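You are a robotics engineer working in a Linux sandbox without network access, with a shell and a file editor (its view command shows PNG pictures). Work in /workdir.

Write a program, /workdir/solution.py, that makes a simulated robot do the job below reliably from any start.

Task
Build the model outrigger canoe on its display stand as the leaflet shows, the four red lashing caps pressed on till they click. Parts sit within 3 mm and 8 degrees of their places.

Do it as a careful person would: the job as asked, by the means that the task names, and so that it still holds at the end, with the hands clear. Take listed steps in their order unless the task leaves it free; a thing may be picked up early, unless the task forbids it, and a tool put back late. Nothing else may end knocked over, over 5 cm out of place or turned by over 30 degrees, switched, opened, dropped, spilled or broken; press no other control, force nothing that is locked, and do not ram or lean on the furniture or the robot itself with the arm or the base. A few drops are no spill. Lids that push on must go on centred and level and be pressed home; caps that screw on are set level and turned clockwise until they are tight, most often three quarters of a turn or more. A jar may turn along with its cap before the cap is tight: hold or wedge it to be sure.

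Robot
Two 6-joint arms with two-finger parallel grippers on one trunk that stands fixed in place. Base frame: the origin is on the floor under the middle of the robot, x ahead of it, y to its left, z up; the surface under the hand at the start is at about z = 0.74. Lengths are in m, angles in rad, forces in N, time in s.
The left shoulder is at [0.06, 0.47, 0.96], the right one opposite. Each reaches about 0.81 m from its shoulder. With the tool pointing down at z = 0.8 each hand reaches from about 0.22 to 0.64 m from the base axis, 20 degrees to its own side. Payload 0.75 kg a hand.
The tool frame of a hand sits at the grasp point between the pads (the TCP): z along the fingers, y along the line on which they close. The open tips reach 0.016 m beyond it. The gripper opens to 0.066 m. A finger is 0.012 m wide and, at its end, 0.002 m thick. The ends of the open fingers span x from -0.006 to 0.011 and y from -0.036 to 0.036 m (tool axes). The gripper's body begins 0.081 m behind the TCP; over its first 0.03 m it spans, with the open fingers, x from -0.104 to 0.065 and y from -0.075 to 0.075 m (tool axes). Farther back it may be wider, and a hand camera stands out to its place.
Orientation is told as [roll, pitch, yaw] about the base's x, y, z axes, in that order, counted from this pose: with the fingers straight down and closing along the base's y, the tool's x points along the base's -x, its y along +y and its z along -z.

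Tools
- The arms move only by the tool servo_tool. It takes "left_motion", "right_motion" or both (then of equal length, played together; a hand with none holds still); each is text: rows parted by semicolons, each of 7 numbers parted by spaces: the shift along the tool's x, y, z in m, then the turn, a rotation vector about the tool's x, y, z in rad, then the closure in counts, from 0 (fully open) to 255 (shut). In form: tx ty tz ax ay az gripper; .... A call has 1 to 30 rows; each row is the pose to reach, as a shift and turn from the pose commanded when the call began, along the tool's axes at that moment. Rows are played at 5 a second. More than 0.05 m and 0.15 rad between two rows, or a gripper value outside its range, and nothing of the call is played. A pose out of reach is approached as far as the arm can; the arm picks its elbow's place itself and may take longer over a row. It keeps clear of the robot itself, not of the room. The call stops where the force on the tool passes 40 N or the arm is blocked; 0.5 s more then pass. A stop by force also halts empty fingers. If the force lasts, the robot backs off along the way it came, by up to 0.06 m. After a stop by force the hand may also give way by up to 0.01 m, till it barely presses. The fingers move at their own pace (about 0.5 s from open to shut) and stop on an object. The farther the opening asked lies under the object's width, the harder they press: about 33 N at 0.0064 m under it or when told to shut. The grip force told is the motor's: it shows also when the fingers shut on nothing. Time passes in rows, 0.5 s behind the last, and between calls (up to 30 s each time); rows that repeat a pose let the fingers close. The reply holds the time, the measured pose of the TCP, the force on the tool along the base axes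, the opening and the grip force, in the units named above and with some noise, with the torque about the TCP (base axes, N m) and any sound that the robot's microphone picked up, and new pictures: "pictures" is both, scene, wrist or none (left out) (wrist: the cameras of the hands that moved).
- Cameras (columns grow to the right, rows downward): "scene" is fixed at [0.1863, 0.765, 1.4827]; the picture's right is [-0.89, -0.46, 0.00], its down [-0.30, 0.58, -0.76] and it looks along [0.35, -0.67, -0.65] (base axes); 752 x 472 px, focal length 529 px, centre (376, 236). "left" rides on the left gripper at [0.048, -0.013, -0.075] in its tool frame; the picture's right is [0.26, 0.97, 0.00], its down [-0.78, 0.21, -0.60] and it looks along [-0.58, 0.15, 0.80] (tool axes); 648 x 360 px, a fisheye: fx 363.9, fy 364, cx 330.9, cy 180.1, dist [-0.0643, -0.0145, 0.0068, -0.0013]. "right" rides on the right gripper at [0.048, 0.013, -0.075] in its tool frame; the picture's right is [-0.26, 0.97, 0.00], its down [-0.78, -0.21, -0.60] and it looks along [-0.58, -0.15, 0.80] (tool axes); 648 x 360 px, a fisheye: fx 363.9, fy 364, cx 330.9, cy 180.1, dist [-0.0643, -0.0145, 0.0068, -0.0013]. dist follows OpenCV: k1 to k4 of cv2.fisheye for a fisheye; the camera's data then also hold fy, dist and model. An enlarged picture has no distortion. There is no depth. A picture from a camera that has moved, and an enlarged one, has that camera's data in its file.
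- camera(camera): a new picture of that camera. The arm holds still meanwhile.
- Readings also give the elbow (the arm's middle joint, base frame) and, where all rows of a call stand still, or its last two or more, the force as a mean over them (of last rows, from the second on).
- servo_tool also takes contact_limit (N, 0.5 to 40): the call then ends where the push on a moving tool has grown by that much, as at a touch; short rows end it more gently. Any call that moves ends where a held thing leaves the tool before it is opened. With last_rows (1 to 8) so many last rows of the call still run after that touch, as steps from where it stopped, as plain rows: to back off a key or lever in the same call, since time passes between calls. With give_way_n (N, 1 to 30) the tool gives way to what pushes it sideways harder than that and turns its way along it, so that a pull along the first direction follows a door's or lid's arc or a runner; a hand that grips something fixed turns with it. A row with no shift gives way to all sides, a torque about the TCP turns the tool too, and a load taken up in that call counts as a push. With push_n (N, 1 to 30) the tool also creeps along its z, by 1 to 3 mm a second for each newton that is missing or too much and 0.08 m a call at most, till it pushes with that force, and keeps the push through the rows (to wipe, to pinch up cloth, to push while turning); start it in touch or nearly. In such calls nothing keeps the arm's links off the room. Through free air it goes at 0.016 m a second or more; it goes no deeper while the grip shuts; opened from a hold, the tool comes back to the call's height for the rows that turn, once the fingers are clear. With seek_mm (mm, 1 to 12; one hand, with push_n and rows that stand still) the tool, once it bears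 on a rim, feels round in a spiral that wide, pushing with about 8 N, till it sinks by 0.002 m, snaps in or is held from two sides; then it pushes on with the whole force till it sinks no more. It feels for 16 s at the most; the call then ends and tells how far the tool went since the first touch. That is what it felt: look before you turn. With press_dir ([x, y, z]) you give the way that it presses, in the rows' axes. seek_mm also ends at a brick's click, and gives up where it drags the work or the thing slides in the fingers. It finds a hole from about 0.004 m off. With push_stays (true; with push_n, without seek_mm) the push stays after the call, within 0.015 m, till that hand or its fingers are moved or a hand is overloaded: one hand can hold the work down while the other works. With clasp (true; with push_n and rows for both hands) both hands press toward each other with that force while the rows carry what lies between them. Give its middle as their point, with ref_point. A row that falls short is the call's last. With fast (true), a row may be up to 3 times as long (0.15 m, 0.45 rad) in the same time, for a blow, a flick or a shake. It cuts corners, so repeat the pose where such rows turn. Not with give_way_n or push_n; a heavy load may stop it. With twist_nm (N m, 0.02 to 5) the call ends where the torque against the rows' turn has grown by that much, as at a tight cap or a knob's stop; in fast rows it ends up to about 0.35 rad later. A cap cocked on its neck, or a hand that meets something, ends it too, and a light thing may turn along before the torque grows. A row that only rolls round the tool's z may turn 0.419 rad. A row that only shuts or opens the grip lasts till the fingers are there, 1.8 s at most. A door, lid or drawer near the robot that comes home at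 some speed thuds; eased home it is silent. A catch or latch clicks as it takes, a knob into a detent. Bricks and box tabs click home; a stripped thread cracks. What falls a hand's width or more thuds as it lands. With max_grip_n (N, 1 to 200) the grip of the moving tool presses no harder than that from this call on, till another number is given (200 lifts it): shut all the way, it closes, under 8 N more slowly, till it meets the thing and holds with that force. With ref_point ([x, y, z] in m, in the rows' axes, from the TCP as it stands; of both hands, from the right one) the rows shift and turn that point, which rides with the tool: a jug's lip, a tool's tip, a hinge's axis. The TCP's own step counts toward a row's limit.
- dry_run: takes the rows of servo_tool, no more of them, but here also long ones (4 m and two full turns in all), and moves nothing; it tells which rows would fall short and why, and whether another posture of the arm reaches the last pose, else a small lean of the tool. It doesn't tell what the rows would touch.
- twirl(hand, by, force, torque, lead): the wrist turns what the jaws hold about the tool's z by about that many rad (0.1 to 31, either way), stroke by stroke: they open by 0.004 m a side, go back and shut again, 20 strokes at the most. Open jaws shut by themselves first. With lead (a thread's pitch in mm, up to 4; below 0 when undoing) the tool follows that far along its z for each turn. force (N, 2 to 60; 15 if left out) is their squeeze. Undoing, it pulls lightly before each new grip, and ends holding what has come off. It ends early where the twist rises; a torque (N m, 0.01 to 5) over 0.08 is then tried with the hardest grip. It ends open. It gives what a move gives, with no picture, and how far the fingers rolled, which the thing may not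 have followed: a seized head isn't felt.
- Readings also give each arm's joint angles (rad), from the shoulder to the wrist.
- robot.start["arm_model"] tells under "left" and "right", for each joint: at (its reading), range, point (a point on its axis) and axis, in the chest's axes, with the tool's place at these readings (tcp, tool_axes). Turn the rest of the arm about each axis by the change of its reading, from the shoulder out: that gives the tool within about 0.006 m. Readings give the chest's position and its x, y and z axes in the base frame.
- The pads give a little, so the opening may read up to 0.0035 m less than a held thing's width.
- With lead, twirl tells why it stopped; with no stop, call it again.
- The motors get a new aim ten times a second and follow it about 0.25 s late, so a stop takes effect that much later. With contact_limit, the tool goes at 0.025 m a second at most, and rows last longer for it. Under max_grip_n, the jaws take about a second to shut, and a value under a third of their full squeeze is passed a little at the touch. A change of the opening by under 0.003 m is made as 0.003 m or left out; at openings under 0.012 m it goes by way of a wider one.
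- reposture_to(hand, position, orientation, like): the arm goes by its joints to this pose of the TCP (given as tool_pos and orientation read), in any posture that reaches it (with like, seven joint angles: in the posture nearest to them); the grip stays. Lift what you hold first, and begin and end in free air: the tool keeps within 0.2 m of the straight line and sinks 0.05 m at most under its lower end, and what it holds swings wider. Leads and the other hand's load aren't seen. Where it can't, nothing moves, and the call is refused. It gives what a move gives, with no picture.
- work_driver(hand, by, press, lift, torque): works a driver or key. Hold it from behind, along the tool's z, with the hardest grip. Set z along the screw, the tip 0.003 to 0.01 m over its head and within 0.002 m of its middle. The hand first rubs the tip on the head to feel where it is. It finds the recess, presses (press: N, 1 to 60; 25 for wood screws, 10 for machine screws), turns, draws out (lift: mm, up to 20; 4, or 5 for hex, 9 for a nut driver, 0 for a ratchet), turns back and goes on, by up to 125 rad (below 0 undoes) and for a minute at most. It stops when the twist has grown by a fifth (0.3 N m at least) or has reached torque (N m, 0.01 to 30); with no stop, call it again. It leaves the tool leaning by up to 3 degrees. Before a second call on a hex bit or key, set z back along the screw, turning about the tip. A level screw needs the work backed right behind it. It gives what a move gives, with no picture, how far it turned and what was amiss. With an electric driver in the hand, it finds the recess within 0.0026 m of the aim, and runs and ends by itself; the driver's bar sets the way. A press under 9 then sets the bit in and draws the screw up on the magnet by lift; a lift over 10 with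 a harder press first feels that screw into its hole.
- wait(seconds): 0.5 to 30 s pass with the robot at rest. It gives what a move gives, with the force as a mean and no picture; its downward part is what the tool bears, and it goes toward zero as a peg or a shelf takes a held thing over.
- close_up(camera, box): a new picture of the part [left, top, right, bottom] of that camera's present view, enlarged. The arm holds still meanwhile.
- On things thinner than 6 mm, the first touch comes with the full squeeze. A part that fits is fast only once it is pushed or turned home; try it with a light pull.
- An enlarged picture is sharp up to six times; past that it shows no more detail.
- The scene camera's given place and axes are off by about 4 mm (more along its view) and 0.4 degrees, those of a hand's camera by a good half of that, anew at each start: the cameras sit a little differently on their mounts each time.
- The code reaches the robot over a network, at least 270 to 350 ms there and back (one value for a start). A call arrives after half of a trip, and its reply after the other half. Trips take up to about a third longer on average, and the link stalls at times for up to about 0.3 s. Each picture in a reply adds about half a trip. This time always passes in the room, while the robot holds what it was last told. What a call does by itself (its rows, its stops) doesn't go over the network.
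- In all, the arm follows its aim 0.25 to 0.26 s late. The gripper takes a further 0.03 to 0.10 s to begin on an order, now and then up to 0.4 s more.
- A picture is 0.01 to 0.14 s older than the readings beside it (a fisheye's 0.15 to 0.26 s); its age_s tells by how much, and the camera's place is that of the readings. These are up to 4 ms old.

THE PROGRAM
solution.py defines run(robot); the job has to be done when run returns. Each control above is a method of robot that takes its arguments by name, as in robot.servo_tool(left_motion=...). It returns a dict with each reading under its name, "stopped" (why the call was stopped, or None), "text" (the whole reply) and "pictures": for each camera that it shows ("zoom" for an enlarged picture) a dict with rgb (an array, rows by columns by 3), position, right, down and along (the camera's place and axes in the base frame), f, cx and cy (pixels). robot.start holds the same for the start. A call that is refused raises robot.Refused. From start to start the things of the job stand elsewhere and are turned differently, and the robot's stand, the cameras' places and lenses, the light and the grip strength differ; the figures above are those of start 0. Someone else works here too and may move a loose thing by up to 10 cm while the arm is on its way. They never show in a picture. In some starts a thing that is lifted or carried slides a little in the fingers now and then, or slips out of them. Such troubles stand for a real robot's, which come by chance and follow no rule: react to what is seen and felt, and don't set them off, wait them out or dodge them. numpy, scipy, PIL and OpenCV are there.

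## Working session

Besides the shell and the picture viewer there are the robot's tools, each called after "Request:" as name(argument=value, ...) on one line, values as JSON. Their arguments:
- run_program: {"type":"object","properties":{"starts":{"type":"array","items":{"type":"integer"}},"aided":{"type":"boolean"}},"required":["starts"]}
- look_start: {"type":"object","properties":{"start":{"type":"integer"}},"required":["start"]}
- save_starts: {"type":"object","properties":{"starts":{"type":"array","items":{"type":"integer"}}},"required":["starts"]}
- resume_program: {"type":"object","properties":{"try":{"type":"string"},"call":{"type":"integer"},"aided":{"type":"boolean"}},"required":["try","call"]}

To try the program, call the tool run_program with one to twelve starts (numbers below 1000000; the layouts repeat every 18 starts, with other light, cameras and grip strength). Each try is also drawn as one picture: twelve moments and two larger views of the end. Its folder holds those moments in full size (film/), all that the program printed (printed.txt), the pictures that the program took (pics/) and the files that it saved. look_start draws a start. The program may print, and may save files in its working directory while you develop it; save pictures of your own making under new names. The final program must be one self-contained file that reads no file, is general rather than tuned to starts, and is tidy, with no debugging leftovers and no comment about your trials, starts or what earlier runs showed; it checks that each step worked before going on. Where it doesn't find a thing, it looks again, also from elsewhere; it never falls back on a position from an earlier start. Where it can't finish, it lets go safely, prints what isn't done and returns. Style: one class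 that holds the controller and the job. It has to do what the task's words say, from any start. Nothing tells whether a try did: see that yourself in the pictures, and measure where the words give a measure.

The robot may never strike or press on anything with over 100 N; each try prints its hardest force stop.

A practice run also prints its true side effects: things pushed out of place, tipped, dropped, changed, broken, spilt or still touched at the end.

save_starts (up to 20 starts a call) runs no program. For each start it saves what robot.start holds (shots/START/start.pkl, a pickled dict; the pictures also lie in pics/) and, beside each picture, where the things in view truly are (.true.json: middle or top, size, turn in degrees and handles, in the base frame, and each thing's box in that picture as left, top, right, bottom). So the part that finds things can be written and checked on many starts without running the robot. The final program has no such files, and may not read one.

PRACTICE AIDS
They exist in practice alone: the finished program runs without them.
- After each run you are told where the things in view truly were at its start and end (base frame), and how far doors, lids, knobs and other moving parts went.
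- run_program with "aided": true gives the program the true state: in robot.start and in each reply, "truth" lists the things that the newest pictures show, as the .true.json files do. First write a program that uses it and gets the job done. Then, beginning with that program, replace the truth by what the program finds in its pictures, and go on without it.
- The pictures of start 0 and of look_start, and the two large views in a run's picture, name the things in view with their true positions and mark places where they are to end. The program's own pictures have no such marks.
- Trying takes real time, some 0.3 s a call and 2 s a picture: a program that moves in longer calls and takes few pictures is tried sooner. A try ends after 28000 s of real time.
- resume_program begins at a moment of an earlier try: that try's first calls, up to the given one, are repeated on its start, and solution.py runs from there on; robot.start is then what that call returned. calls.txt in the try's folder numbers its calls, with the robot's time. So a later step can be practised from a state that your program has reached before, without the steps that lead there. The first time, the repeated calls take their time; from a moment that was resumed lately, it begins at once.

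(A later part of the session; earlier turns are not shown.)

```bash
cd /workdir/src; cat hands.py
```

```text
from core import *

REST = {hand: frame(DOWN, [0.24, 0.42 * SIDE[hand], 1.05]) for hand in HANDS}


class Hands(Core):
    # -------------------------------------------------------------- looking

    def look(self, camera, things, points=None, margin=0.012):
        """Photographs the points, or else the things, and fits the things to the picture."""
        if points is None:
            points = np.concatenate([apply(self.pose(thing), thing.form.corners) for thing in things])
        return self.align(self.photograph(camera, points, margin), things)

    def viewpoint(self, hand, points, distances, busy=(), across=None, without=()):
        """A pose from which the hand's camera sees the points, apart from the busy points and not along the way across."""
        arm, centre, now = self.arms[hand], np.mean(points, 0), self.joints(hand)
        ahead, options = apply(arm.camera.T, unit(np.array([0, -0.25, 1]))) - arm.camera.T[:3, 3], []
        for yaw, pitch, roll, distance in self.random.uniform([-2.4, -1.0, -0.6, distances[0]], [2.4, 0.9, 0.6, distances[1]], (500, 4)):
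            R = rotation(Z * (yaw - 0.5 * SIDE[hand])) @ rotation(Y * pitch) @ rotation(X * roll) @ DOWN
            eye = centre - R @ ahead * distance
            options.append((frame(R, eye - R @ arm.camera.T[:3, 3]), eye))
        here = self.pose(arm.camera)
        if unit(apply(inverse(here), centre)) @ unit([0, -0.2, 1]) > 0.9 and distances[0] * 0.8 < norm(here[:3, 3] - centre) < distances[1] * 1.1:
            options.append((self.tool(hand), here[:3, 3]))
        rated = []
        for T, eye in options:
            q, ray = self.solve(hand, T), unit(centre - eye)
            if leeway(q) > 0.1 and T[0, 3] > 0.16 and ray[2] < -0.25:
                cost = norm(centre - eye) / distances[1] + 0.1 * norm(q - now) + (0 if across is None else 2 * (ray @ across) ** 2)
                rated.append((cost + max(0, 0.3 - leeway(q)), T, q, eye))
        bodies = [(form, W) for thing, form, W, _ in self.bodies(arm.camera)
                  if not any(thing is t for t in without) and not (thing == "finger" and norm(W[:3, 3] - self.tool(hand)[:3, 3]) < 0.04)]
        solid, best = self.obstacles(hand), (np.inf, None)
        for cost, T, q, eye in sorted(rated, key=lambda option: option[0]):
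            if cost >= best[0]:
                break
            if self.clearance(hand, q, solid, self.opening(hand), self.load(hand)) > 0.025 and (
                    not len(busy) or self.clearance(hand, q, busy, WIDEST) > 0.028):
                shown = unhidden(points - eye, np.arange(len(points)), [(form, shifted(W, -eye), -1 * MM) for form, W in bodies])
                best = min(best, (cost + 3 * (1 - len(shown) / len(points)), T), key=lambda option: option[0])
        return best[1]

    # -------------------------------------------------------------- choosing grasps

    def goal(self, step):
        """Where a step's part belongs, given where the parts that hold it are."""
        frames = [self.pose(host.thing) @ inverse(host.T) @ step.T for host in step.hosts]
        points = np.array([apply(W, point) for W, point in zip(frames, step.points)])
        R = frames[0][:3, :3]
        if len(points) == 2:
            R = swing(R @ unit(step.points[1] - step.points[0]), unit(points[1] - points[0])) @ R
        return frame(R, points.mean(0) - R @ step.points.mean(0))

    def awkwardness(self, hand, T, width, lift=0.04):
        """A cost for the hand to stand at each T, go up by lift and back off, minding only its joints and the table."""
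        room = leeway(self.solve(hand, T))
        free = (room > 0.03) & (tip_height(T, spread_for(width)) > TABLE) & (body_height(hand, T) > TABLE + 7 * MM)
        near = T[free]
        free[free] = np.minimum(*[leeway(self.solve(hand, shifted(near, way))) for way in (Z * lift, near[..., :3, 2] * -0.045)]) > 0
        return np.where(free, 3 * np.maximum(0, 0.3 - room) + 0.5 * np.arccos(np.clip(-T[..., 2, 2], -1, 1)) ** 2, np.inf)

    def tightness(self, hand, T, width, points):
        """A cost for how near the points the hand comes at T and on its way in."""
        gap = self.clearance(hand, self.solve(hand, T), points, spread_for(width), floor=0)
        if gap < 2.5 * MM or self.clearance(hand, self.solve(hand, T @ frame(p=Z * -0.045)), points, spread_for(width), floor=0) < 4 * MM:
            return np.inf
        return max(0, 1 - gap / (8 * MM))

    def stances(self, name, W, hand, points, lift=0.04):
        """For each grasp of a part at W, the least cost, and the turn of the part that has it."""
        spec = KINDS[name]
        points = points[norm(points - apply(W, spec.form.centre), axis=1) < spec.form.radius + 0.33]
        tools = raised(W @ spec.tools, spec.widths)
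        rough = self.awkwardness(hand, tools, spec.widths, lift)
        costs, turns = np.full(len(tools), np.inf), np.zeros(len(tools), int)
        for i, grasp in enumerate(spec.grasps):
            for j in np.argsort(rough[i]):
                if rough[i, j] >= costs[i] - 0.1:
                    break
                costs[i], turns[i] = min((costs[i], turns[i]), (rough[i, j] + self.tightness(hand, tools[i, j], grasp.width, points), j))
        return costs, turns

    @staticmethod
    def leverage(step):
        """For each grasp, a cost for being beside the part's weight and far from its joints."""
        spec = KINDS[step.kind]
        return np.array([norm((g.point - spec.weight_at)[:2]) / 0.06 + norm(g.point - step.points.mean(0)) / 0.15 for g in spec.grasps])

    def free_spots(self, thing, points, keep_out=np.zeros((0, 3))):
        """Poses in which the part could be put down on the table, with a cost for each."""
        spec, (near, far, right, left) = KINDS[thing.kind], self.table
        low = cKDTree(np.concatenate([points[::3], keep_out[::3]])[:, :2])
        upright = spec.rests[0][2, 2] > 0.999
        poses = np.array([placed(x, y, TABLE / MM, yaw) @ rest for rest in spec.rests[:2] + spec.rests[:1]
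                          for x, y, yaw in self.random.uniform([near / MM, right / MM, 0], [far / MM, left / MM, 7], (700, 3))])
        outline = thinned(spec.form.skin, 40) @ poses[:, :2, :3].transpose(0, 2, 1) + poses[:, None, :2, 3]
        room = np.minimum(low.query(outline, distance_upper_bound=0.06)[0].min(1), 0.06)
        inside = ((outline > [near + 0.025, right]) & (outline < [far, left])).all((1, 2))
        costs = (0.06 - room) / 0.04 + (poses[:, 2, 2] < 0.999) * 1.5 * upright
        return poses[inside & (room > 0.018)], costs[inside & (room > 0.018)]

    def pair_gap(self, spec, hand, mine, theirs):
        """The gap between the two grippers when they hold one part, the grasps given by their flat indices."""
        key = (mine, theirs)[::SIDE[hand]]
        if key not in spec.gaps:
            (A, a), (B, b) = [(spec.tools.reshape(-1, 4, 4)[i], spread_for(spec.widths[i // len(spec.turns), 0])) for i in key]
            spec.gaps[key] = -1 if A[:3, 2] @ B[:3, 2] > 0.55 or norm(apply(A, PAD) - apply(B, PAD)) < 0.018 else min(
                gripper_gap("left", apply(inverse(A) @ B, gripper_points("right", b, 5)), a),
                gripper_gap("right", apply(inverse(B) @ A, gripper_points("left", a, 5)), b))
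        return spec.gaps[key]

    def plan(self, thing, finish, changes=2):
        """The cheapest way to end up holding a part, given the cost of finishing with each hand and grasp.

        Gives the cost and the first hold: hand, grasp, turn of the part, and the change of grasp that follows, if any.
        """
        spec, points, held = KINDS[thing.kind], self.cloud([thing]), getattr(thing.parent, "hand", None)
        count, turns = len(spec.grasps), len(spec.turns)
        if held:
            start = {hand: (np.where((np.arange(count) == self.nearest_grasp(thing)[0]) & (hand == held), 0, np.inf), np.zeros(count, int)) for hand in HANDS}
        else:
            start = {hand: self.stances(thing.kind, self.pose(thing), hand, points) for hand in HANDS}
        values, nexts, stops = finish, {hand: [None] * count for hand in HANDS}, None
        for depth in range(changes + 1):
            cost, hand, i = min((cost, hand, i) for hand in HANDS for i, cost in enumerate(start[hand][0] + values[hand]))
            if cost < 3 * (depth + 1) or depth == changes or all(np.isinf(costs).all() for costs, _ in start.values()):
                return cost, Record(hand=hand, grasp=spec.grasps[i], turn=spec.turns[start[hand][1][i]], change=nexts[hand][i])
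            stops = stops or self.stops(thing, points)
            better = {hand: values[hand].copy() for hand in HANDS}
            for hand in HANDS:
                for change in (self.relay, self.handover):
                    for i, cost, how in change(spec, hand, stops, values, points):
                        if cost < better[hand][i]:
                            better[hand][i], nexts[hand][i] = cost, how
            values = better

    def stops(self, thing, points):
        """Poses on the table and in the air in which a part could change its grasp, with each hand's cost of each grasp there."""
        spec = KINDS[thing.kind]
        spots, costs = self.free_spots(thing, points)
        some = np.argsort(costs + 4 * np.abs(spots[:, 1, 3]) + self.random.uniform(0, 1.5, len(costs)))[:40 if len(spec.turns) > 2 else 160]
        air = np.array([frame(R, centre - R @ spec.weight_at) for R, centre in zip(
            Rotation.random(250, self.random).as_matrix(), self.random.uniform([0.27, -0.07, 0.93], [0.4, 0.07, 1.04], (250, 3)))])
        solid = cKDTree(points)
        air = air[[len(spec.turns) <= 2 and solid.query(apply(W, thinned(spec.form.skin, 40)))[0].min() > 0.05
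                   and apply(W, spec.form.corners)[:, 2].min() > TABLE + 0.05 for W in air]]
        table = {hand: self.awkwardness(hand, raised(spots[some, None, None] @ spec.tools, spec.widths), spec.widths) for hand in HANDS}
        aloft = {hand: 0.3 * self.awkwardness(hand, air[:, None, None] @ spec.tools, spec.widths, 0) for hand in HANDS}
        return Record(spots=spots[some], spot_costs=costs[some], table=table, air=air, aloft=aloft)

    def relay(self, spec, hand, stops, values, points):
        """For each of the hand's grasps, the best place to put the part down and take it anew."""
        def checked(hand, costs, spot):
            """The least of the costs (by grasp and turn) at a spot that has room for the hand."""
            for flat in np.argsort(costs, axis=None)[:6]:
                i, j = divmod(flat, costs.shape[1])
                if np.isfinite(costs[i, j]):
                    width = spec.grasps[i].width
                    cost = costs[i, j] + self.tightness(hand, raised(stops.spots[spot] @ spec.tools[i, j], width), width, points[::2])
                    if np.isfinite(cost):
                        return cost, j
            return np.inf, 0

        onward = stops.spot_costs + [min(checked(other, stops.table[other][spot] + values[other][:, None], spot)[0] for other in HANDS)
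                                     for spot in range(len(stops.spots))]
        totals = stops.table[hand] + onward[:, None, None] + 2
        for i in range(len(spec.grasps)):
            for spot in np.argsort(totals[:, i].min(1))[:4]:
                cost, j = checked(hand, np.where(np.arange(len(spec.grasps))[:, None] == i, totals[spot], np.inf), spot)
                if np.isfinite(cost):
                    yield i, cost, Record(T=stops.spots[spot] @ spec.turns[j], taker=None)
                    break

    def handover(self, spec, hand, stops, values, points):
        """For each of the hand's grasps, the best pose and grasp in which the other hand takes the part over."""
        other, turns = OTHER[hand], len(spec.turns)
        if not len(stops.air):
            return
        takes = (stops.aloft[other] + values[other][:, None]).reshape(len(stops.air), -1)
        takers = [j for j in np.argsort(takes.min(0))[:70] if np.isfinite(takes[:, j].min())]
        for i in range(len(spec.grasps) if takers else 0):
            totals, best = stops.aloft[hand][:, i, :1] + takes[:, takers] + 2, (np.inf, None)
            for k in np.argsort(totals.min(0))[:30]:
                stop = totals[:, k].argmin()
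                if totals[stop, k] >= best[0]:
                    break
                gap = self.pair_gap(spec, hand, i * turns, takers[k])
                cost = totals[stop, k] + 2 * max(0, 1 - gap / (16 * MM))
                if gap > 7 * MM and cost < best[0]:
                    best = cost, Record(T=stops.air[stop], taker=spec.grasps[takers[k] // turns], turn=spec.turns[takers[k] % turns])
            yield i, *best

    def nearest_grasp(self, thing):
        """The indices of the grasp and turn that come closest to how a part is held."""
        spec = KINDS[thing.kind]
        off = thing.T @ spec.tools
        misses = norm(off[..., :3, :3] @ PAD + off[..., :3, 3] - PAD, axis=-1) / 0.02 + norm(off[..., :3, :3] - np.eye(3), axis=(-2, -1))
        return np.unravel_index(misses.argmin(), misses.shape)

    # -------------------------------------------------------------- taking and letting go

    def rename(self, thing, turn):
        """Gives a symmetric part the frame that is turned by turn."""
        A = adjoint(inverse(turn))
        thing.T = thing.T @ turn
        self.covariance[thing.at] = A @ self.covariance[thing.at]
        self.covariance[:, thing.at] = self.covariance[:, thing.at] @ A.T

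    def settle(self, hand, T, point, within, tries=4, speed=0.05):
        """Goes to T and corrects till the point (in the tool's frame) is within these mm along the base axes."""
        for _ in range(tries):
            miss = apply(self.tool(hand), point) - apply(T, point)
            if norm(miss / (np.array(within) * MM)) < 1 and angle(self.tool(hand), T) < 0.012:
                return
            self.slide(hand, T, speed)

    def make_room(self, hand, poses, load=None):
        """Sends the other hand to its rest if it is in the way of these poses."""
        other = OTHER[hand]
        points = self.arm_cloud(other, self.joints(other), self.opening(other), self.load(other))
        if any(self.clearance(hand, self.solve(hand, T), points, WIDEST, load, floor=0) < 0.028 for T in poses):
            self.travel(other, REST[other])

    def pick(self, thing, hand, grasp):
        arm, opening = self.arms[hand], spread_for(grasp.width)

        def stance(back):
            return raised(self.pose(thing) @ grasp.T, grasp.width) @ frame(p=-Z * back)

        giver = getattr(thing.parent, "hand", None)
        if not giver:
            self.make_room(hand, [stance(0), stance(0.045)])
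        wide = self.clearance(hand, self.solve(hand, stance(0.045)), self.obstacles(hand), WIDEST) > 8 * MM
        self.travel(hand, stance(0.045), WIDEST if wide else opening)
        self.sighted(arm.camera, thing)
        arm.closure = int(np.interp(opening, *CLOSURES))
        self.slide(hand, stance(0.02))
        self.sighted(arm.camera, thing, apply(self.pose(thing), grasp.point), fingers=True)
        self.slide(hand, stance(0))
        self.settle(hand, stance(0), PAD, [1.6, 1.6, 1.6], 3)
        self.grip(hand, 0)
        if not -5 * MM < self.opening(hand) - grasp.width < 2.5 * MM or self.opening(hand) < 1 * MM:
            raise Setback("the fingers closed to %.1f mm on the %s" % (self.opening(hand) / MM, thing.kind))
        self.attach(thing, arm)
        if giver:
            self.open_and_leave(giver)
        arm.load, arm.grasp = thing, grasp
        point, closing = apply(thing.T, grasp.point), thing.T[:3, :3] @ grasp.T[:3, 1]
        R = swing(closing, Y)
        thing.T = frame(R, point * [1, 0, 1] - R @ point) @ thing.T
        self.loosen(thing, [0.7, 0.7, 0.5], [0.015, 0.025, 0.015], self.tool(hand) @ frame(p=PAD))

    def sighted(self, camera, thing, point=None, fingers=False):
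        things = [thing, *(self.fingers(camera.parent) if fingers else [])]
        points = None if point is None else [point, *[apply(self.pose(finger), PAD) for finger in things[1:]]]
        if self.look(camera, things, points, 0.02 if point is None else min(0.045, 0.012 + thing.form.radius))[0] < 0.4:
            raise Setback("the %s is not where it was" % thing.kind)

    def open_and_leave(self, hand):
        arm = self.arms[hand]
        arm.load = None
        self.grip(hand, spread_for(arm.grasp.width))
        self.slide(hand, self.tool(hand) @ frame(p=-Z * 0.045), 0.1)

    def release(self, hand, parent):
        thing = self.arms[hand].load
        self.attach(thing, parent)
        self.loosen(thing, [0.7, 0.7, 1.5], 0.02)
        self.open_and_leave(hand)

    def carry(self, hand, W):
        """Takes the held part to the pose W."""
        T = W @ inverse(self.arms[hand].load.T)
        self.make_room(hand, [T, shifted(T, Z * 0.04), shifted(T, Z * -0.03)], self.load(hand))
        self.travel(hand, T)

    def put_down(self, hand, W):
        thing = self.arms[hand].load
        self.carry(hand, shifted(W, Z * 0.025))
        self.loosen(thing, 1, 0.04)
        self.sighted(self.arms[hand].camera, thing)
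        for height in (0.006, -0.001):
            self.slide(hand, shifted(W, Z * height) @ inverse(thing.T), 0.04, learn=height > 0)
        self.release(hand, None)
        self.lay(thing, 2, 0.05)
        self.sighted(self.arms[hand].camera, thing)

    def resting(self, thing):
        """The pose at rest on the table that is nearest to a thing's own."""
        spec, W = KINDS[thing.kind], self.pose(thing)
        rest = max((rest @ turn for rest in spec.rests for turn in spec.turns), key=lambda rest: rest[2, :3] @ W[2, :3])
        yaw = heading(frame(swing(W[:3, :3] @ rest[2, :3], Z) @ W[:3, :3] @ rest[:3, :3].T))
        return frame(rotation(Z * yaw), [*apply(W, spec.weight_at)[:2], TABLE]) @ rest

    def lay(self, thing, shift, turn, about=None):
        """Takes it that a thing has come to rest on the table, near its present pose."""
        self.put(thing, None, self.resting(thing))
        self.loosen(thing, [shift, shift, 0.2], [0.002, 0.002, turn], about)

    def fetch(self, thing, finish):
        """Gets hold of a part, changing the grasp as often as it takes; gives the hand."""
        for changes in (2, 2, 1, 1, 0):
            cost, hold = self.plan(thing, finish, changes)
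            if np.isinf(cost):
                break
            if hasattr(thing.parent, "hand"):
                self.rename(thing, KINDS[thing.kind].turns[self.nearest_grasp(thing)[1]])
            else:
                self.rename(thing, hold.turn)
                self.pick(thing, hold.hand, hold.grasp)
                self.slide(hold.hand, shifted(self.tool(hold.hand), Z * 0.035))
            if not hold.change:
                return hold.hand
            if hold.change.taker:
                self.carry(hold.hand, hold.change.T)
                self.rename(thing, hold.change.turn)
                self.loosen(thing, 1, 0.04)
                self.pick(thing, OTHER[hold.hand], hold.change.taker)
                self.slide(hold.hand, self.tool(hold.hand) @ frame(p=-Z * 0.03), 0.1)
                self.travel(hold.hand, REST[hold.hand])
            else:
                self.put_down(hold.hand, hold.change.T)
        raise Setback("no way to take the %s to its place" % thing.kind)

    def finishing(self, step, thing):
        points = self.cloud([thing])
        return {hand: 1.5 * self.stances(step.kind, self.goal(step), hand, points, step.depth + 0.02)[0] + self.leverage(step) for hand in HANDS}
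```

```bash
cd /workdir/src; cat fit.py; cat ../dev/exp3.py; cat ../dev/exp1.py; cat ../dev/exp2.py; cat ../dev/exp4.py
```

```text
from hands import *


class Fit(Hands):
    # -------------------------------------------------------------- fitting a part

    def note(self, *words):
        pass

    def miss(self, step):
        """The twist from a part's place to where it is."""
        return untwist(inverse(self.goal(step)) @ self.pose(step.thing))

    def height(self, step):
        """How far the highest of a part's joints is from being home."""
        return (apply(inverse(self.goal(step)) @ self.pose(step.thing), step.points) - step.points)[:, 2].max()

    def above(self, step, height):
        """The tool's pose that has the held part this high over its place."""
        return self.goal(step) @ frame(p=Z * height) @ inverse(step.thing.T)

    def watch(self, step, hand):
        """Brings the other hand's camera to see the joints from another side."""
        other, T = OTHER[hand], self.above(step, 0)
        points = np.concatenate([apply(shifted(self.goal(step), Z * (step.depth + z)), step.points) for z in (0.003, 0.01)])
        busy = np.concatenate([self.arm_cloud(hand, self.solve(hand, shifted(T, Z * z)), 0.03, self.load(hand)) for z in (0, 0.05)])
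        across = unit(points.mean(0) - (T @ self.arms[hand].camera.T)[:3, 3])
        view = self.viewpoint(other, points, (0.2, 0.36), busy, across, [step.thing])
        if view is not None:
            self.travel(other, view, WIDEST)

    def inspect(self, step, hand):
        things = [step.thing, *[host.thing for host in step.hosts if host is step.hosts[0] is not None or host is not step.hosts[0]]][:3]
        things = list({id(thing): thing for thing in things}.values())
        points = np.concatenate([apply(self.pose(step.thing), step.points), apply(shifted(self.goal(step), Z * step.depth), step.points)])
        for camera in (hand, OTHER[hand]):
            scores = self.look(self.arms[camera].camera, things, points, 0.035)
            self.note("  ", camera, scores, "rel", self.rel(step))

    def rel(self, step):
        d = self.miss(step)
        return np.r_[d[:3] * 1e3, np.degrees(d[3:])].round(1)

    def present(self, step, hand):
        """Brings the held part over its place."""
        thing, points, width = step.thing, self.cloud(), self.arms[hand].grasp.width
        turns = KINDS[thing.kind].turns
        tools = self.goal(step) @ turns @ inverse(thing.T)
        costs = self.awkwardness(hand, tools, width, step.depth + 0.02) + [min(9, self.tightness(hand, T, width, points)) for T in tools]
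        self.rename(thing, inverse(turns[np.argmin(costs)]))
        self.carry(hand, shifted(self.goal(step), Z * (step.depth + 0.02)))
        self.watch(step, hand)
        self.loosen(thing, 0.5, 0.02)
        self.inspect(step, hand)
        self.settle(hand, self.above(step, step.depth + 0.004), apply(thing.T, step.points.mean(0)), [1, 1, 1.5])
        self.inspect(step, hand)
        self.settle(hand, self.above(step, step.depth + 0.003), apply(thing.T, step.points.mean(0)), [0.7, 0.7, 1.5])
        self.note("hover", self.rel(step))

    def wiggle(self, step, hand, height, radius):
        T, centre = self.above(step, height), apply(self.pose(step.thing), step.points.mean(0))
        sway = 8 * radius * (len(step.points) > 1)
        path = [frame(rotation(Z * sway * math.sin(2.3 * a)), centre + radius * np.array([math.cos(a), math.sin(a), 0])) @ shifted(T, -centre)
                for a in np.arange(9) * np.pi / 4]
        self.play(hand, [self.solve(hand, W) for W in (*path, T)], 0.05, learn=False)

    def lower(self, step, hand, until=1.2 * MM):
        aim = step.depth
        while True:
            aim = max(aim - 4 * MM, -3 * MM)
            self.slide(hand, self.above(step, aim), 0.03, learn=False)
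            height = self.height(step)
            self.note("  down", round(aim * 1e3, 1), self.rel(step), self.reading[hand + "_contact_force"])
            if height < until:
                return True
            if height - aim > 2.6 * MM:
                for radius in (1, 1.8, 2.6):
                    self.wiggle(step, hand, height - 3 * MM, radius * MM)
                    self.note("  wiggle", radius, self.rel(step), self.reading[hand + "_contact_force"])
                    if self.height(step) < max(height - 1.7 * MM, until):
                        break
                else:
                    return False
                aim = self.height(step)
                if aim < until:
                    return True

    def poke_poses(self, hand, point, points):
        """Poses in which the shut fingertips rest on a point from above, the best first, each with its cost."""
        turns = self.random.uniform([-np.pi, -0.8, -0.5], [np.pi, 0.8, 0.5], (400, 3)) * np.c_[np.ones(400), self.random.random((400, 2)) ** 2]
        tools = np.array([frame(rotation(Z * yaw) @ rotation([roll, lean, 0]) @ DOWN, point) for yaw, lean, roll in turns])
        tools = np.array([T @ frame(p=np.array([-3.5 + np.clip(T[2, 0] * 15, -3, 3), 0, -16]) * MM) for T in tools])
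        costs = self.awkwardness(hand, tools, 0)
        for i in np.argsort(costs)[:np.isfinite(costs).sum()]:
            if self.clearance(hand, self.solve(hand, shifted(tools[i], Z * 0.012)), points, 0) > 8 * MM:
                yield costs[i], tools[i]

    def lean_on(self, hand, q, force):
        """Pushes straight down from the posture q, by aiming each joint beyond it as its share of the force demands."""
        J = jacobian(hand, q + self.arms[hand].offset)
        push = -force * self.frames(hand, q)[-1][2, :3]
        aim = q + J.T @ np.r_[push, np.cross(PAD + Z * 0.005, push)] / STIFFNESS - self.lag(self.arms[hand], q, np.eye(6)[1])
        self.send(hand, [between(self.arms[hand].aim, tool_at(hand, aim), share) for share in (0.5, 1, 1)])

    def press(self, steps):
        """Presses home the two caps on the hull or on the float, with both hands so that it can't tip."""
        caps = dict(zip(HANDS, sorted(steps, key=lambda step: -self.middle(step.thing)[1])))
        tops = {hand: apply(self.pose(step.thing), Z * 0.016) for hand, step in caps.items()}
        points, pairs = self.cloud(), []
        for cost, T in itertools.islice(self.poke_poses("left", tops["left"], points), 25):
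            busy = np.concatenate([self.arm_cloud("left", self.solve("left", shifted(T, Z * z)), 0.03) for z in (-0.01, 0.03)])
            for more, W in itertools.islice(self.poke_poses("right", tops["right"], points), 25):
                if self.clearance("right", self.solve("right", W), busy, 0.02) > 0.025:
                    pairs.append((cost + more, {"left": T, "right": W}))
                    break
            if len(pairs) > 3:
                break
        poses = min(pairs, key=lambda pair: pair[0])[1]
        self.make_room("left", [poses["left"], shifted(poses["left"], Z * 0.03)])
        touch = {}
        for hand, step in caps.items():
            T = inverse(self.pose(step.thing)) @ poses[hand]
            self.travel(hand, shifted(poses[hand], Z * 0.025), 0)
            self.note(self.look(self.arms[hand].camera, [step.thing, step.hosts[0].thing, *self.fingers(self.arms[hand])], self.middle(step.thing), 0.04))
            self.settle(hand, shifted(self.pose(step.thing) @ T, Z * 0.006), PAD, [1.2, 1.2, 2])
            touch[hand] = self.pose(step.thing) @ T
        self.snap("hoverpress")
        for hand in HANDS:
            self.slide(hand, touch[hand], 0.03, learn=False)
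        touch, forces = {hand: self.joints(hand) for hand in HANDS}, dict.fromkeys(HANDS, 0)
        for force in (5, 10, 14, 18, 22, 26, 30):
            for hand, step in caps.items():
                if not all(step.clicked for step in steps) and (not step.clicked or forces[hand] < 0.5 * force):
                    forces[hand] = force
                    self.lean_on(hand, touch[hand], force)
                    step.clicked |= "heard" in self.reading
                    self.note(hand, force, ((self.tool(hand) - self.frames(hand, touch[hand])[-1])[:3, 3] * 1e3).round(1), self.reading[hand + "_contact_force"])
        for share in (0.4, 0):
            for hand in sorted(HANDS, key=forces.get, reverse=True):
                self.lean_on(hand, touch[hand], share * forces[hand])
        for hand in HANDS:
            self.slide(hand, shifted(self.frames(hand, touch[hand])[-1], Z * 0.03))
from devkit import *
from hands import *
JITTER=np.array([1.3,2.5,2.5,2.2,2.8,2.5])*1e-3
SUBSETS=[[j for j in (0,2,3,4,5) if m>>j&1] for m in range(64) if not m&2]
class Exp(Dev,Hands):
    def error(b,hand,T,point):
        """twist still to go at the point (base axes), and its change per joint"""
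        W=b.tool(hand); A=adjoint(frame(p=-apply(W,point))@W)
        return np.r_[apply(T,point)-apply(W,point),untwist(T@inverse(W))[3:]],A@jacobian(hand,b.joints(hand))
    def crossing(b,hand,T,point):
        e,J=b.error(hand,T,point); k=J[:,1]/J[2,1]
        return e-k*e[2],J-np.outer(k,J[2]),-e[2]
    def fine(b,hand,dq,park,gain=0.3):
        arm=b.arms[hand]; q=b.joints(hand); way=np.sign(dq); aim=q+dq-b.lag(arm,q,way)
        rows=[tool_at(hand,aim)]*(2 if park else 1)+([tool_at(hand,q+dq-b.lag(arm,q,0*way))] if park else [])
        b.send(hand,rows)
        behind=(b.joints(hand)-aim)/b.lag_scale(q)
        for j in np.nonzero(way)[0]:
            s=int(way[j]>0); arm.lag[s,j]+=gain*np.clip(behind[s,j]-arm.lag[s,j],-0.008,0.008)
    def trim(b,hand,T,point,park):
        e,J,h=b.crossing(hand,T,point); w=1/np.array([0.5e-3,0.5e-3,1,0.02,0.02,0.008]); e,J=e*w,J*w[:,None]; best=(np.inf,)
        for S in SUBSETS:
            x=np.linalg.lstsq(J[:,S],e,rcond=None)[0] if S else np.zeros(0)
            c=((e-J[:,S]@x)**2).sum()+0.35*((J[:,S]*JITTER[S])**2).sum()
            if c<best[0]: best=(c,S,x)
        dq=np.zeros(6); dq[best[1]]=best[2]
        if not best[1]: return False
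        b.fine(hand,dq,park); return True
def run(robot):
    b=Exp(Tap(robot)); b.begin(); rg=np.random.default_rng(1); h='left'; log=[]
    b.anchor(h,b.joints(h)); b.anchor('right',b.joints('right')); b.travel('right',REST['right'])
    for T0,point in ((frame(rotation(Y*-0.3)@DOWN,[0.40,0.15,0.88]),Z*0.07),(frame(rotation(Z*-0.8)@rotation(Y*-0.5)@DOWN,[0.45,-0.03,0.88]),Z*0.03),(frame(rotation(Z*0.5)@DOWN,[0.33,0.2,0.86]),Z*0.03)):
        b.travel(h,shifted(T0,Z*0.03))
        for rep in range(15):
            mode=rep%3; T=shifted(T0,rg.normal(size=3)*0.003); n0=b.robot.n
            b.slide(h,shifted(T,Z*0.018+rg.normal(size=3)*0.002)); 
            b.slide(h,shifted(T,Z*0.009),0.05); b.slide(h,shifted(T,Z*0.004),0.05)
            tr=[b.crossing(h,T,point)[0][:2]]
            if mode:
                for k in range(6):
                    if norm(tr[-1])<0.5e-3 or not b.trim(h,T,point,mode==2): break
                    tr.append(b.crossing(h,T,point)[0][:2])
            r=b.robot.wait(seconds=0.5); q0=b.joints(h); p0=apply(b.tool(h),point); b.reading=r; creep=apply(b.tool(h),point)-p0
            e0,J=b.error(h,T,point)
            if mode: b.fine(h,np.eye(6)[1]*(e0[2]-0.003)/J[2,1],False)
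            else: b.slide(h,shifted(T,Z*-0.003),0.03)
            e1,_=b.error(h,T,point); s=-e0[2]/(e1[2]-e0[2]); m=e0+s*(e1-e0)
            b.say(mode,'calls',b.robot.n-n0,'h0 %.1f h1 %.1f'%(-e0[2]*1e3,-e1[2]*1e3),'trims',np.round(norm(tr,axis=1)*1e3,1),'creep',(creep*1e3).round(1),'MISS %.1f'%(norm(m[:2])*1e3),'rot',(m[3:]*1e3).round())
            log.append((mode,norm(m[:2])*1e3,norm(creep[:2])*1e3,len(tr),-e1[2]*1e3))
    L=np.array(log)
    for k in range(3): print(k,np.sqrt((L[L[:,0]==k,1:3]**2).mean(0)),L[L[:,0]==k,1].max(),L[L[:,0]==k,3:].mean(0),L[L[:,0]==k,4].std())
    print(b.arms[h].lag*1e3)
from devkit import *
from hands import *
class Exp(Dev,Hands):
    keep=True
    def setup(b):
        b.begin()
        for t in pickle.load(open('/workdir/dev/b.pkl','rb'))[0]:
            th=b.add(t.kind); b.put(th,None,t.T); b.loosen(th,[1,1,0.1],[1e-3,1e-3,0.01])
        b.steps[0].thing=b.the('stand')
        for h in HANDS: b.anchor(h,b.solve(h,shifted(b.tool(h),Z*0.01)))
        for h in HANDS: b.travel(h,REST[h])
        big=[b.the(k) for k in('stand','hull','float')]; P=np.array([b.middle(t)+Z*0.03 for t in big])
        for h in HANDS:
            c=b.arms[h].camera; ray=None
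            for w in (0.066,0.03,0.01):
                b.travel(h,b.viewpoint(h,P,(0.24,0.33),across=ray),w); ray=unit(P.mean(0)-b.pose(c)[:3,3])
                b.tag='cal'; b.say(h,b.look(c,big)); b.tag='fingers'; f=b.fingers(b.arms[h]); b.say(b.look(c,f,[apply(b.pose(x),PAD) for x in f],0.02),b.opening(h))
            b.travel(h,REST[h],WIDEST)
        b.tag=''; b.say('scene',b.look(b.scene,big))
    def second(b,step,hand,T):
        other=OTHER[hand]; th=b.arms[hand].load; G=b.goal(step); P=np.concatenate([apply(shifted(G,Z*(step.depth+z)),step.points) for z in(0.003,0.01)])
        busy=np.concatenate([b.arm_cloud(hand,b.solve(hand,shifted(T,Z*z)),0.03,b.load(hand)) for z in(0,0.05)])
        V=b.viewpoint(other,P,(0.2,0.36),busy,unit(P.mean(0)-(T@b.arms[hand].camera.T)[:3,3]),[th])
        if V is not None: b.travel(other,V,WIDEST)
        else: b.say('no viewpoint')
    def check(b,step,hand):
        th=step.thing; things=[th]+list({id(h):h.thing for h in step.hosts}.values()); P=np.concatenate([apply(b.pose(th),step.points),apply(shifted(b.goal(step),Z*step.depth),step.points)])
        for h in(hand,OTHER[hand]):
            sc=b.look(b.arms[h].camera,things,P,0.035); b.say('  ',h,sc,'rel',b.rel(step))
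    def rel(b,step):
        d=untwist(inverse(b.goal(step))@b.pose(step.thing)); return np.r_[d[:3]*1e3,np.degrees(d[3:])].round(1)
    def take(b,step,th):
        cost,hand,g,turn=b.direct(step,th); b.rename(th,turn); step.thing=th; b.say(step.kind,hand,'cost %.2f'%cost,g.point*1e3,'z',g.T[:3,2])
        b.pick(th,hand,g); b.say('grip',b.opening(hand),b.reading[hand+'_finger_force']); b.slide(hand,shifted(b.tool(hand),Z*0.04)); return hand
    def hover(b,step,hand):
        th=step.thing; spec=KINDS[th.kind]; pts=b.cloud()
        st=[b.strain(hand,b.goal(step)@t@inverse(th.T),b.arms[hand].grasp,pts,Z*0.03) for t in spec.turns]; b.rename(th,inverse(spec.turns[int(np.argmin(st))]))
        tg=lambda h:shifted(b.goal(step),Z*h)@inverse(th.T)
        b.make_room(hand,[tg(0),tg(0.06)],b.load(hand)); b.travel(hand,tg(step.depth+0.02)); b.second(step,hand,tg(0)); b.loosen(th,0.5,0.02); b.check(step,hand)
        pt=lambda:apply(th.T,step.points.mean(0))
        b.settle(hand,tg(step.depth+0.004),pt(),[1,1,1.5]); b.check(step,hand); b.settle(hand,tg(step.depth+0.003),pt(),[0.7,0.7,1.5]); b.say('hover',b.rel(step)); return tg
    def wiggle(b,step,hand,tg,h,r):
        T=tg(h); c=apply(b.pose(step.thing),step.points.mean(0)); two=len(step.points)>1
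        path=[b.solve(hand,frame(p=c+r*MM*np.array([np.cos(a),np.sin(a),0]))@frame(rotation(Z*two*r*0.008*np.sin(2.3*a)))@frame(p=-c)@T) for a in np.arange(9)*np.pi/4]+[b.solve(hand,T)]
        b.play(hand,path,0.05,learn=False)
    def lower(b,step,hand,tg):
        h=step.depth
        while True:
            h=max(h-0.004,-0.003); b.slide(hand,tg(h),0.03,learn=False); r=b.rel(step); b.say('  down',round(h*1e3,1),r,b.reading[hand+'_contact_force'])
            if r[2]<1.2: return True
            if r[2]-h*1e3>2.6:
                z=r[2]
                for rad in(1,1.8,2.6):
                    b.wiggle(step,hand,tg,(z-3)*MM,rad); r=b.rel(step); b.say('  wiggle',rad,r,b.reading[hand+'_contact_force'])
                    if r[2]<z-1.7 or r[2]<1.2: break
                else: return False
                if r[2]<1.2: return True
                h=r[2]*MM
    def letgo(b,step,hand):
        b.check(step,hand); b.release(hand,b.the('stand')); b.check(step,hand); step.done=True
    def drag(b,hand,to):
        st=b.the('stand'); spec=KINDS['stand']; pts=b.cloud([st]+[]); pts=np.concatenate([pts]+[apply(b.pose(t),t.form.skin) for t in b.things if t.parent is st])
        c=[b.strain(hand,b.pose(st)@g.T,g,pts,Z*0.01)+b.strain(hand,to@g.T,g,np.zeros((0,3)),Z*0.01) for g in spec.grasps]; g=spec.grasps[int(np.argmin(c))]; b.say('drag',min(c),g.point,g.T[:3,2])
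        b.pick(st,hand,g); b.say('grip',b.opening(hand)); b.slide(hand,to@inverse(st.T),0.05,learn=False); b.say('pulled',untwist(inverse(to)@b.pose(st))*1e3,b.reading[hand+'_contact_force'])
        c=frame(p=apply(b.tool(hand),PAD)); b.release(hand,None); W=b.pose(st); b.put(st,None,frame(rotation(Z*heading(W)),[*W[:2,3],TABLE])); b.loosen(st,[3,3,0.1],[1e-3,1e-3,0.12],c)
        b.say(b.look(b.scene,[st]),untwist(inverse(to)@b.pose(st))*1e3); b.say(b.look(b.arms[hand].camera,[st]),untwist(inverse(to)@b.pose(st))*1e3)
    def do(b,i):
        step=b.steps[i]; th=next(t for t in b.things if t.kind==step.kind and t.parent is None); hand=b.take(step,th); tg=b.hover(step,hand); b.snap('hover%d'%i); b.lower(step,hand,tg); b.letgo(step,hand); b.snap('done%d'%i)
def run(robot):
    b=resume(Exp,robot,'013','cal'); b.steps=leaflet(); b.steps[0].thing=b.the('stand')
    b.do(1); b.drag('left',placed(455,60,740,-np.pi/2)); b.do(2); b.drag('left',placed(365,35,740,-np.pi/2)); b.snap('drag')
    for i in range(3,8): b.do(i)
from devkit import *
from fit import *
class Exp(Dev,Fit):
    keep=True
    def note(b,*a): b.say(*a)
    def plan(b,*a,**k):
        c,h=super().plan(*a,**k); b.say('plan %.2f'%c,h.hand,h.grasp.point*1e3,h.grasp.T[:3,2],h.change and (h.change.T[:3,3],h.change.taker and h.change.taker.point*1e3)); return c,h
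    def pick(b,th,hand,g):
        super().pick(th,hand,g); b.say('grip',hand,b.opening(hand),b.reading[hand+'_finger_force'])
    def take(b,i):
        step=b.steps[i]; th=step.thing=next(t for t in b.things if t.kind==step.kind and t.parent is None); b.say('---',i,step.kind)
        hand=b.fetch(th,b.finishing(step,th)); b.present(step,hand); b.snap('hover%d'%i); return step,hand
    def letgo(b,step,hand):
        b.inspect(step,hand); b.release(hand,b.the('stand')); b.inspect(step,hand); step.done=True
    def do(b,i):
        step,hand=b.take(i); b.lower(step,hand); b.letgo(step,hand); b.snap('done%d'%i)
def get(robot,run,name):
    b=resume(Exp,robot,run,name); b.table=(0.25,0.68,-0.55,0.55); st=leaflet()
    for a,c in zip(st,b.steps): a.thing=c.thing; a.done=c.done
    b.steps=st; return b
def run(robot):
    b=get(robot,'029','done14')
    t=b.the('tiki'); b.put(t,None,placed(397,253,740)); b.loosen(t,3,0.1)
    for i in (15,16,17,18,19,20):
        try: b.do(i)
        except Setback as e:
            b.say('SETBACK',e); b.snap('fail%d'%i)
            if any(a.load for a in b.arms.values()): break
from devkit import *
from hands import *
class Exp(Dev,Hands): pass
def run(robot):
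    b=Exp(Tap(robot)); b.begin(); log=[]
    for h in HANDS: b.anchor(h,b.solve(h,frame(DOWN,[*b.tool(h)[:2,3],1.08])))
    for h in HANDS: b.travel(h,frame(DOWN,[0.24,0.42*SIDE[h],1.08]))
    for h in HANDS:
        c=b.arms[h].camera
        for x,y,yaw in ((0.31,0.07,-0.15),(0.44,0.2,-0.5),(0.48,0.46,-0.15),(0.3,0.36,-0.15)):
            T=frame(rotation(Z*yaw*SIDE[h])@DOWN,[x,y*SIDE[h],1.07]); b.travel(h,T)
            P=apply(b.pose(c),unit(np.array([[0,-0.25,1]]))*0.42); v=b.photograph(c,P,0.24)
            log.append(dict(pic=b.robot.last['pictures']['zoom'],Tc=b.pose(c),hand=h,reading={k:v for k,v in b.reading.items() if k!='pictures'}))
        b.travel(h,frame(DOWN,[0.24,0.42*SIDE[h],1.08]))
    pickle.dump((robot.start,log),open('survey.pkl','wb'))
```

```bash
cd /workdir/dev; cat aid.py devkit.py mock.py draw.py u8.py t5.py plot.py
```

```text
import sys; sys.path.insert(0,'/workdir/src')
from core import *
import shapes,json,pickle,time
np.set_printoptions(precision=3,suppress=True,linewidth=170)
NAMES={'canoe display stand':'stand','canoe hull':'hull','outrigger float':'float','outrigger boom':'boom','canoe seat':'seat','bamboo platform':'platform','tiki figure':'tiki','little drum':'drum','carved prow':'prow','tall stern post':'stern','paddle':'paddle','large beige sail':'large_sail','small red sail':'small_sail','red lashing cap':'cap'}
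def truth(s):
    d={}
    for c in('scene','left','right'):
        for t in json.load(open(f'/workdir/shots/{s%18}/pics/000_{c}.true.json'))['things']: d[(t['name'],tuple(t['centre']))]=t
    return list(d.values())
def layout(s,forms):
    """(name, pose) from the saved truth"""
    out=[]
    for t in truth(s):
        n=NAMES.get(t['name'])
        if not n: continue
        R=rotation(Z*np.radians(t['yaw']))
        if n=='prow' and t['tilt']>60: R=R@rotation(X*np.pi/2)
        elif n in('prow',): R=R@rotation(-Y*np.radians(t['tilt']))
        elif n in('stern','large_sail','small_sail'): R=R@rotation(Y*np.radians(t['tilt']))
        T=frame(R,np.array(t['centre'])-R@forms(n).centre)
        if t['foot_top_z'][0]<0.7405 and n!='prow' and t['tilt']==0: T[2,3]=TABLE
        out.append((n,T))
        if n=='large_sail':
            x,y=t['centre'][0]*1e3,t['centre'][1]*1e3+7; z=740; a=-np.pi/2
            out+=[('sail_rack',placed(x,y-20,z,a)),('post_rack',placed(x-100,y-40,z,a)),('paddle_rack',placed(x-175,y-40,z,a))]
            if not any('red sail' in u['name'] for u in truth(s)): out.append(('small_sail',placed(x,y-82,743,a)@frame(rotation(Y*0.05))))
    return out
class Tap:
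    """logs replies"""
    def __init__(s,robot): s.r=robot; s.start=robot.start; s.Refused=robot.Refused; s.n=0; s.t={}
    def __getattr__(s,name):
        f=getattr(s.r,name)
        def call(**kw):
            t=time.time(); r=f(**kw); s.n+=1; s.hear(name,r); s.t[name]=s.t.get(name,0)+time.time()-t; s.last=r; return r
        return call
    def hear(s,name,r):
        usual=('t','text','pictures','stopped','truth','chest position','chest axes','stops so far','arm_model')
        odd={k:v for k,v in r.items() if k not in usual and not k.startswith(('left_','right_')) and 'joints allow' not in k and 'of its own' not in k}
        if r.get('stopped'): odd['stopped']=r['stopped']
        if odd: print('   !!',s.n,name,str(odd)[:300],flush=True)
"""development wrappers: logging, overlays, snapshots"""
from draw import *
import os,copy
class Dev:
    tag=''; keep=False
    def begin(s): s.views=[]; s.t0=time.time(); os.makedirs('o',exist_ok=True)
    def say(s,*a): print('[%d %.0fs]'%(s.robot.n,s.reading['t']),*a,flush=True)
    def align(s,view,things,*a,**k):
        sc=super().align(view,things,*a,**k); n=s.robot.n
        im=draw(bright(view.rgb),s.outlines(view,things,700)); cv2.putText(im,'%d %s %s'%(n,view.camera.name,' '.join('%s%.2f'%((t.kind or 'f')[:3],x) for t,x in zip(things,sc))),(5,im.shape[0]-8),0,0.7,(255,255,0),2)
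        cv2.imwrite('o/%04d.jpg'%n,im[...,::-1],[1,88])
        if s.keep:
            arm=view.camera.parent
            pickle.dump(dict(pic=s.robot.last['pictures']['zoom'],Tc=s.pose(view.camera),cam=view.camera.name,mount=view.camera.T,w={h:s.opening(h) for h in HANDS},tools={h:s.tool(h) for h in HANDS},q={h:s.joints(h) for h in HANDS},
                things=[(t.kind,s.pose(t),getattr(t.parent,'hand',None)) for t in s.things if t.found],tag=s.tag),open('o/%04d.pkl'%n,'wb'))
        return sc
    def send(s,hand,aims,**k):
        q0=s.joints(hand); a0=joints_for(hand,s.arms[hand].aim)
        try: super().send(hand,aims,**k)
        finally: pickle.dump(dict(n=s.robot.n,hand=hand,q0=q0,a0=a0,aims=[joints_for(hand,a) for a in aims[-3:]],count=len(aims),q=s.joints(hand),F=s.reading[hand+'_contact_force'],T=s.reading[hand+'_ft_torque']),open('moves.pkl','ab'))
    def snap(s,name):
        d={k:v for k,v in vars(s).items() if k not in('robot','views')}; d['reading']={k:v for k,v in s.reading.items() if k!='pictures'}
        forms={id(v.form):k for k,v in KINDS.items()}
        class P(pickle.Pickler):
            def persistent_id(p,o): return forms.get(id(o))
        P(open('snap_%s_%d.pkl'%(name,s.robot.n),'wb')).dump(d)
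    def unsnap(s,path):
        class U(pickle.Unpickler):
            def persistent_load(p,k): return KINDS[k].form
        vars(s).update(U(open(path,'rb')).load()); s.robot.n=int(path.split('_')[-1][:-4]); s.begin()
def sheet(run,ids,cols=4,size=480,out='/workdir/v/a.png'):
    import glob
    d=glob.glob('/workdir/runs/%s*'%run)[0]; fs=sorted(glob.glob(d+'/o/*.jpg'))
    fs=[f for f in fs if (ids[0]<=int(f[-8:-4])<=ids[1] if isinstance(ids,tuple) else int(f[-8:-4]) in ids)]
    tile([cv2.imread(f)[...,::-1] for f in fs],cols,size,out,['']*len(fs))
def resume(cls,robot,run,name):
    import glob
    b=cls.__new__(cls); b.robot=Tap(robot); b.unsnap(glob.glob('/workdir/runs/%s*/snap_%s_*.pkl'%(run,name))[-1]); return b
if __name__=='__main__': sheet(sys.argv[1],eval(sys.argv[2]),*map(int,sys.argv[3:]))
from aid import *
from PIL import Image
class Mock:
    """kinematics only"""
    class Refused(Exception): pass
    def __init__(s,k):
        s.start=pickle.load(open(f'/workdir/shots/{k%18}/start.pkl','rb')); s.r={k:v for k,v in s.start.items() if k!='pictures'}; s.r['stopped']=None
        s.aim={h:frame(DOWN,s.start[h+'_tool_pos']) for h in HANDS}
    def set(s,h,T):
        s.aim[h]=T; s.r[h+'_tool_pos']=T[:3,3].tolist(); s.r[h+'_orientation']=Rotation.from_matrix(T[:3,:3]@DOWN).as_euler('xyz').tolist(); return dict(s.r)
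    def reposture_to(s,hand,position,orientation): return s.set(hand,frame(Rotation.from_euler('xyz',orientation).as_matrix()@DOWN,position))
    def servo_tool(s,**kw):
        for h in HANDS:
            if h+'_motion' in kw:
                rows=np.array([[float(x) for x in r.split()] for r in kw[h+'_motion'].split(';')]); assert len(rows)<=30; P=[np.eye(4)]+[twist(r[:6]) for r in rows]
                for a,b in zip(P,P[1:]): assert norm((a-b)[:3,3])<=0.05 and angle(a,b)<=0.15
                s.r[h+'_grip_width']=float(np.interp(rows[-1,6],CLOSURES[1][::-1],CLOSURES[0][::-1])); s.r['t']+=0.2*len(rows)+0.8; s.set(h,s.aim[h]@P[-1])
        return dict(s.r)
    def close_up(s,camera,box):
        assert 0<=box[0]<box[2]<=648 and 0<=box[1]<box[3]<=360,box
        return dict(pictures=dict(zoom=dict(rgb=np.zeros((648,648,3),np.uint8),f=500,cx=324,cy=324)))
from aid import *
def draw(rgb,lines,scale=1,cols=((0,255,0),(0,255,255),(255,0,255),(255,255,0),(80,160,255))):
    im=cv2.resize(np.ascontiguousarray(rgb),None,fx=scale,fy=scale,interpolation=cv2.INTER_CUBIC) if scale!=1 else np.array(rgb).copy()
    for i,l in enumerate(lines):
        for p in l.pixels:
            x,y=np.round((p+0.5)*scale-0.5).astype(int)
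            if 0<=x<im.shape[1] and 0<=y<im.shape[0]: im[y,x]=cols[i%len(cols)]; im[y,min(x+1,im.shape[1]-1)]=cols[i%len(cols)]
    return im
def bright(rgb,g=0.65): return (255*(np.asarray(rgb)/255.)**g).astype(np.uint8)
def tile(ims,cols,size=None,out='/workdir/v/a.png',labels=None):
    if size: ims=[cv2.resize(i,(size,int(size*i.shape[0]/i.shape[1])),interpolation=cv2.INTER_AREA) for i in ims]
    H=max(i.shape[0] for i in ims); W=max(i.shape[1] for i in ims); rows=-(-len(ims)//cols); S=np.zeros((rows*H,cols*W,3),np.uint8)
    for k,i in enumerate(ims):
        y,x=k//cols*H,k%cols*W; S[y:y+i.shape[0],x:x+i.shape[1]]=i
        cv2.putText(S,str(labels[k] if labels else k),(x+4,y+16),0,0.55,(255,255,0),2)
    cv2.imwrite(out,S[...,::-1])
from mock import *
from draw import *
from seek import *
class Replay(Seek):
    quiet=False
    def note(s,*a):
        if not s.quiet: print(*a,end='\n' if a[0]!='  try' else ' ')
    def photograph(s,camera,points,margin=0):
        for arm in s.arms.values(): s.age(arm)
        v=make_view(s.pic)
        if margin<0.5:
            L=apply(inverse(s.pose(camera)),np.atleast_2d(points)); P=project(v,L); c=(P.min(0)+P.max(0))/2; k=min(2,324/(np.abs(P-c).max()+margin*v.f/L[:,2].min()))
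            A=np.array([[k,0,324-k*c[0]],[0,k,324-k*c[1]]]); cc=A@np.r_[v.centre,1]+0.5
            v=make_view(dict(rgb=cv2.warpAffine(v.rgb,A,(648,648),flags=cv2.INTER_CUBIC,borderMode=cv2.BORDER_REPLICATE),f=v.f*k,cx=cc[0],cy=cc[1]))
        v.camera,v.table=camera,camera.table; s.view=v if margin>0.5 else s.view; return v
def start(k):
    st,log=pickle.load(open(f'/workdir/runs/034_start{k}/survey.pkl','rb')); m=Mock(k); m.start=st; return Replay(m),log
def report(b,k):
    tr=layout(k,lambda n:KINDS[n].form); out=[]
    for t in b.things:
        if not t.found: out.append(t.kind+' MISSING'); continue
        d=min([(apply(W,t.form.centre)-b.middle(t))*1e3 for m,W in tr if m==t.kind] or [np.zeros(3)],key=norm); out.append('%s %d'%(t.kind[:6],norm(d)))
    print(k,', '.join(out))
if __name__=='__main__':
  for k in map(int,sys.argv[1:]):
    b,log=start(k); ims=[]; b.quiet=len(sys.argv)>2; t0=time.time()
    for n in KIT: b.add(n)
    for i,e in enumerate(log):
        b.reading,b.pic=e['reading'],e['pic']; b.note('--- view',i); b.scan(e['hand'])
        ims.append(draw(bright(b.view.rgb),b.outlines(b.view,[t for t in b.things if t.found],400)))
    report(b,k); print(time.time()-t0); tile(ims,4,480)
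import os; os.chdir('/tmp')
from mock import *
import importlib,sys
ex=importlib.import_module(sys.argv[1]); ex.Exp.sighted=lambda *a,**k:None; ex.Exp.keep=False
_get=ex.get
def get(robot,*a):
    b=_get(robot,*a); robot.r.update(b.reading); robot.aim={h:b.arms[h].aim for h in HANDS}; b.r=robot
    g=b.grip
    def grip(hand,o,**k):
        g(hand,o,**k)
        if o==0: b.reading[hand+'_grip_width']=b.want
    p=b.pick
    def pick(th,hand,gr): b.want=gr.width; p(th,hand,gr)
    b.grip=grip; b.pick=pick; b.snap=lambda n:None; return b
ex.get=get; ex.run(Mock(4))
import numpy as np,cv2
COL=[(200,0,0),(0,140,0),(0,0,220),(220,140,0),(0,0,0),(160,0,160),(0,150,150)]
def plot(panels,out='/workdir/v/a.png',W=1500,H=170,cols=1,lines=True):
    ims=[]
    for title,series in panels:
        S=[(np.arange(len(s)),np.asarray(s,float)) if not isinstance(s,tuple) else tuple(map(np.asarray,s)) for s in series]
        x0,x1=min(s[0].min() for s in S),max(s[0].max() for s in S); y0,y1=min(s[1].min() for s in S),max(s[1].max() for s in S)
        im=np.full((H,W,3),255,np.uint8); X=lambda x:int(40+(x-x0)/(x1-x0+1e-9)*(W-50)); Y=lambda y:int(H-14-(y-y0)/(y1-y0+1e-9)*(H-24))
        def ticks(a,b,n):
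            st=10**np.floor(np.log10((b-a)/n+1e-12)); st*=min(k for k in(1,2,5,10) if st*k>=(b-a)/n); return np.arange(np.ceil(a/st)*st,b,st)
        for y in ticks(y0,y1,6): cv2.line(im,(40,Y(y)),(W,Y(y)),(215,)*3); cv2.putText(im,'%g'%round(y,6),(0,Y(y)+4),0,0.35,(0,0,0))
        for x in ticks(x0,x1,W//70): cv2.line(im,(X(x),0),(X(x),H-12),(225,)*3); cv2.putText(im,'%g'%round(x,6),(X(x)-8,H-2),0,0.35,(0,0,0))
        for (x,y),c in zip(S,COL*9):
            p=np.array([(X(a),Y(b)) for a,b in zip(x,y)])
            if lines: cv2.polylines(im,[p],False,c,1,cv2.LINE_AA)
            for a in p: cv2.circle(im,tuple(map(int,a)),2,c,-1)
        cv2.putText(im,str(title),(45,12),0,0.45,(0,0,0)); ims.append(im)
    ims+=[ims[0]*0+255]*(-len(ims)%cols)
    cv2.imwrite(out,np.vstack([np.hstack(ims[i:i+cols]) for i in range(0,len(ims),cols)])[...,::-1])
```

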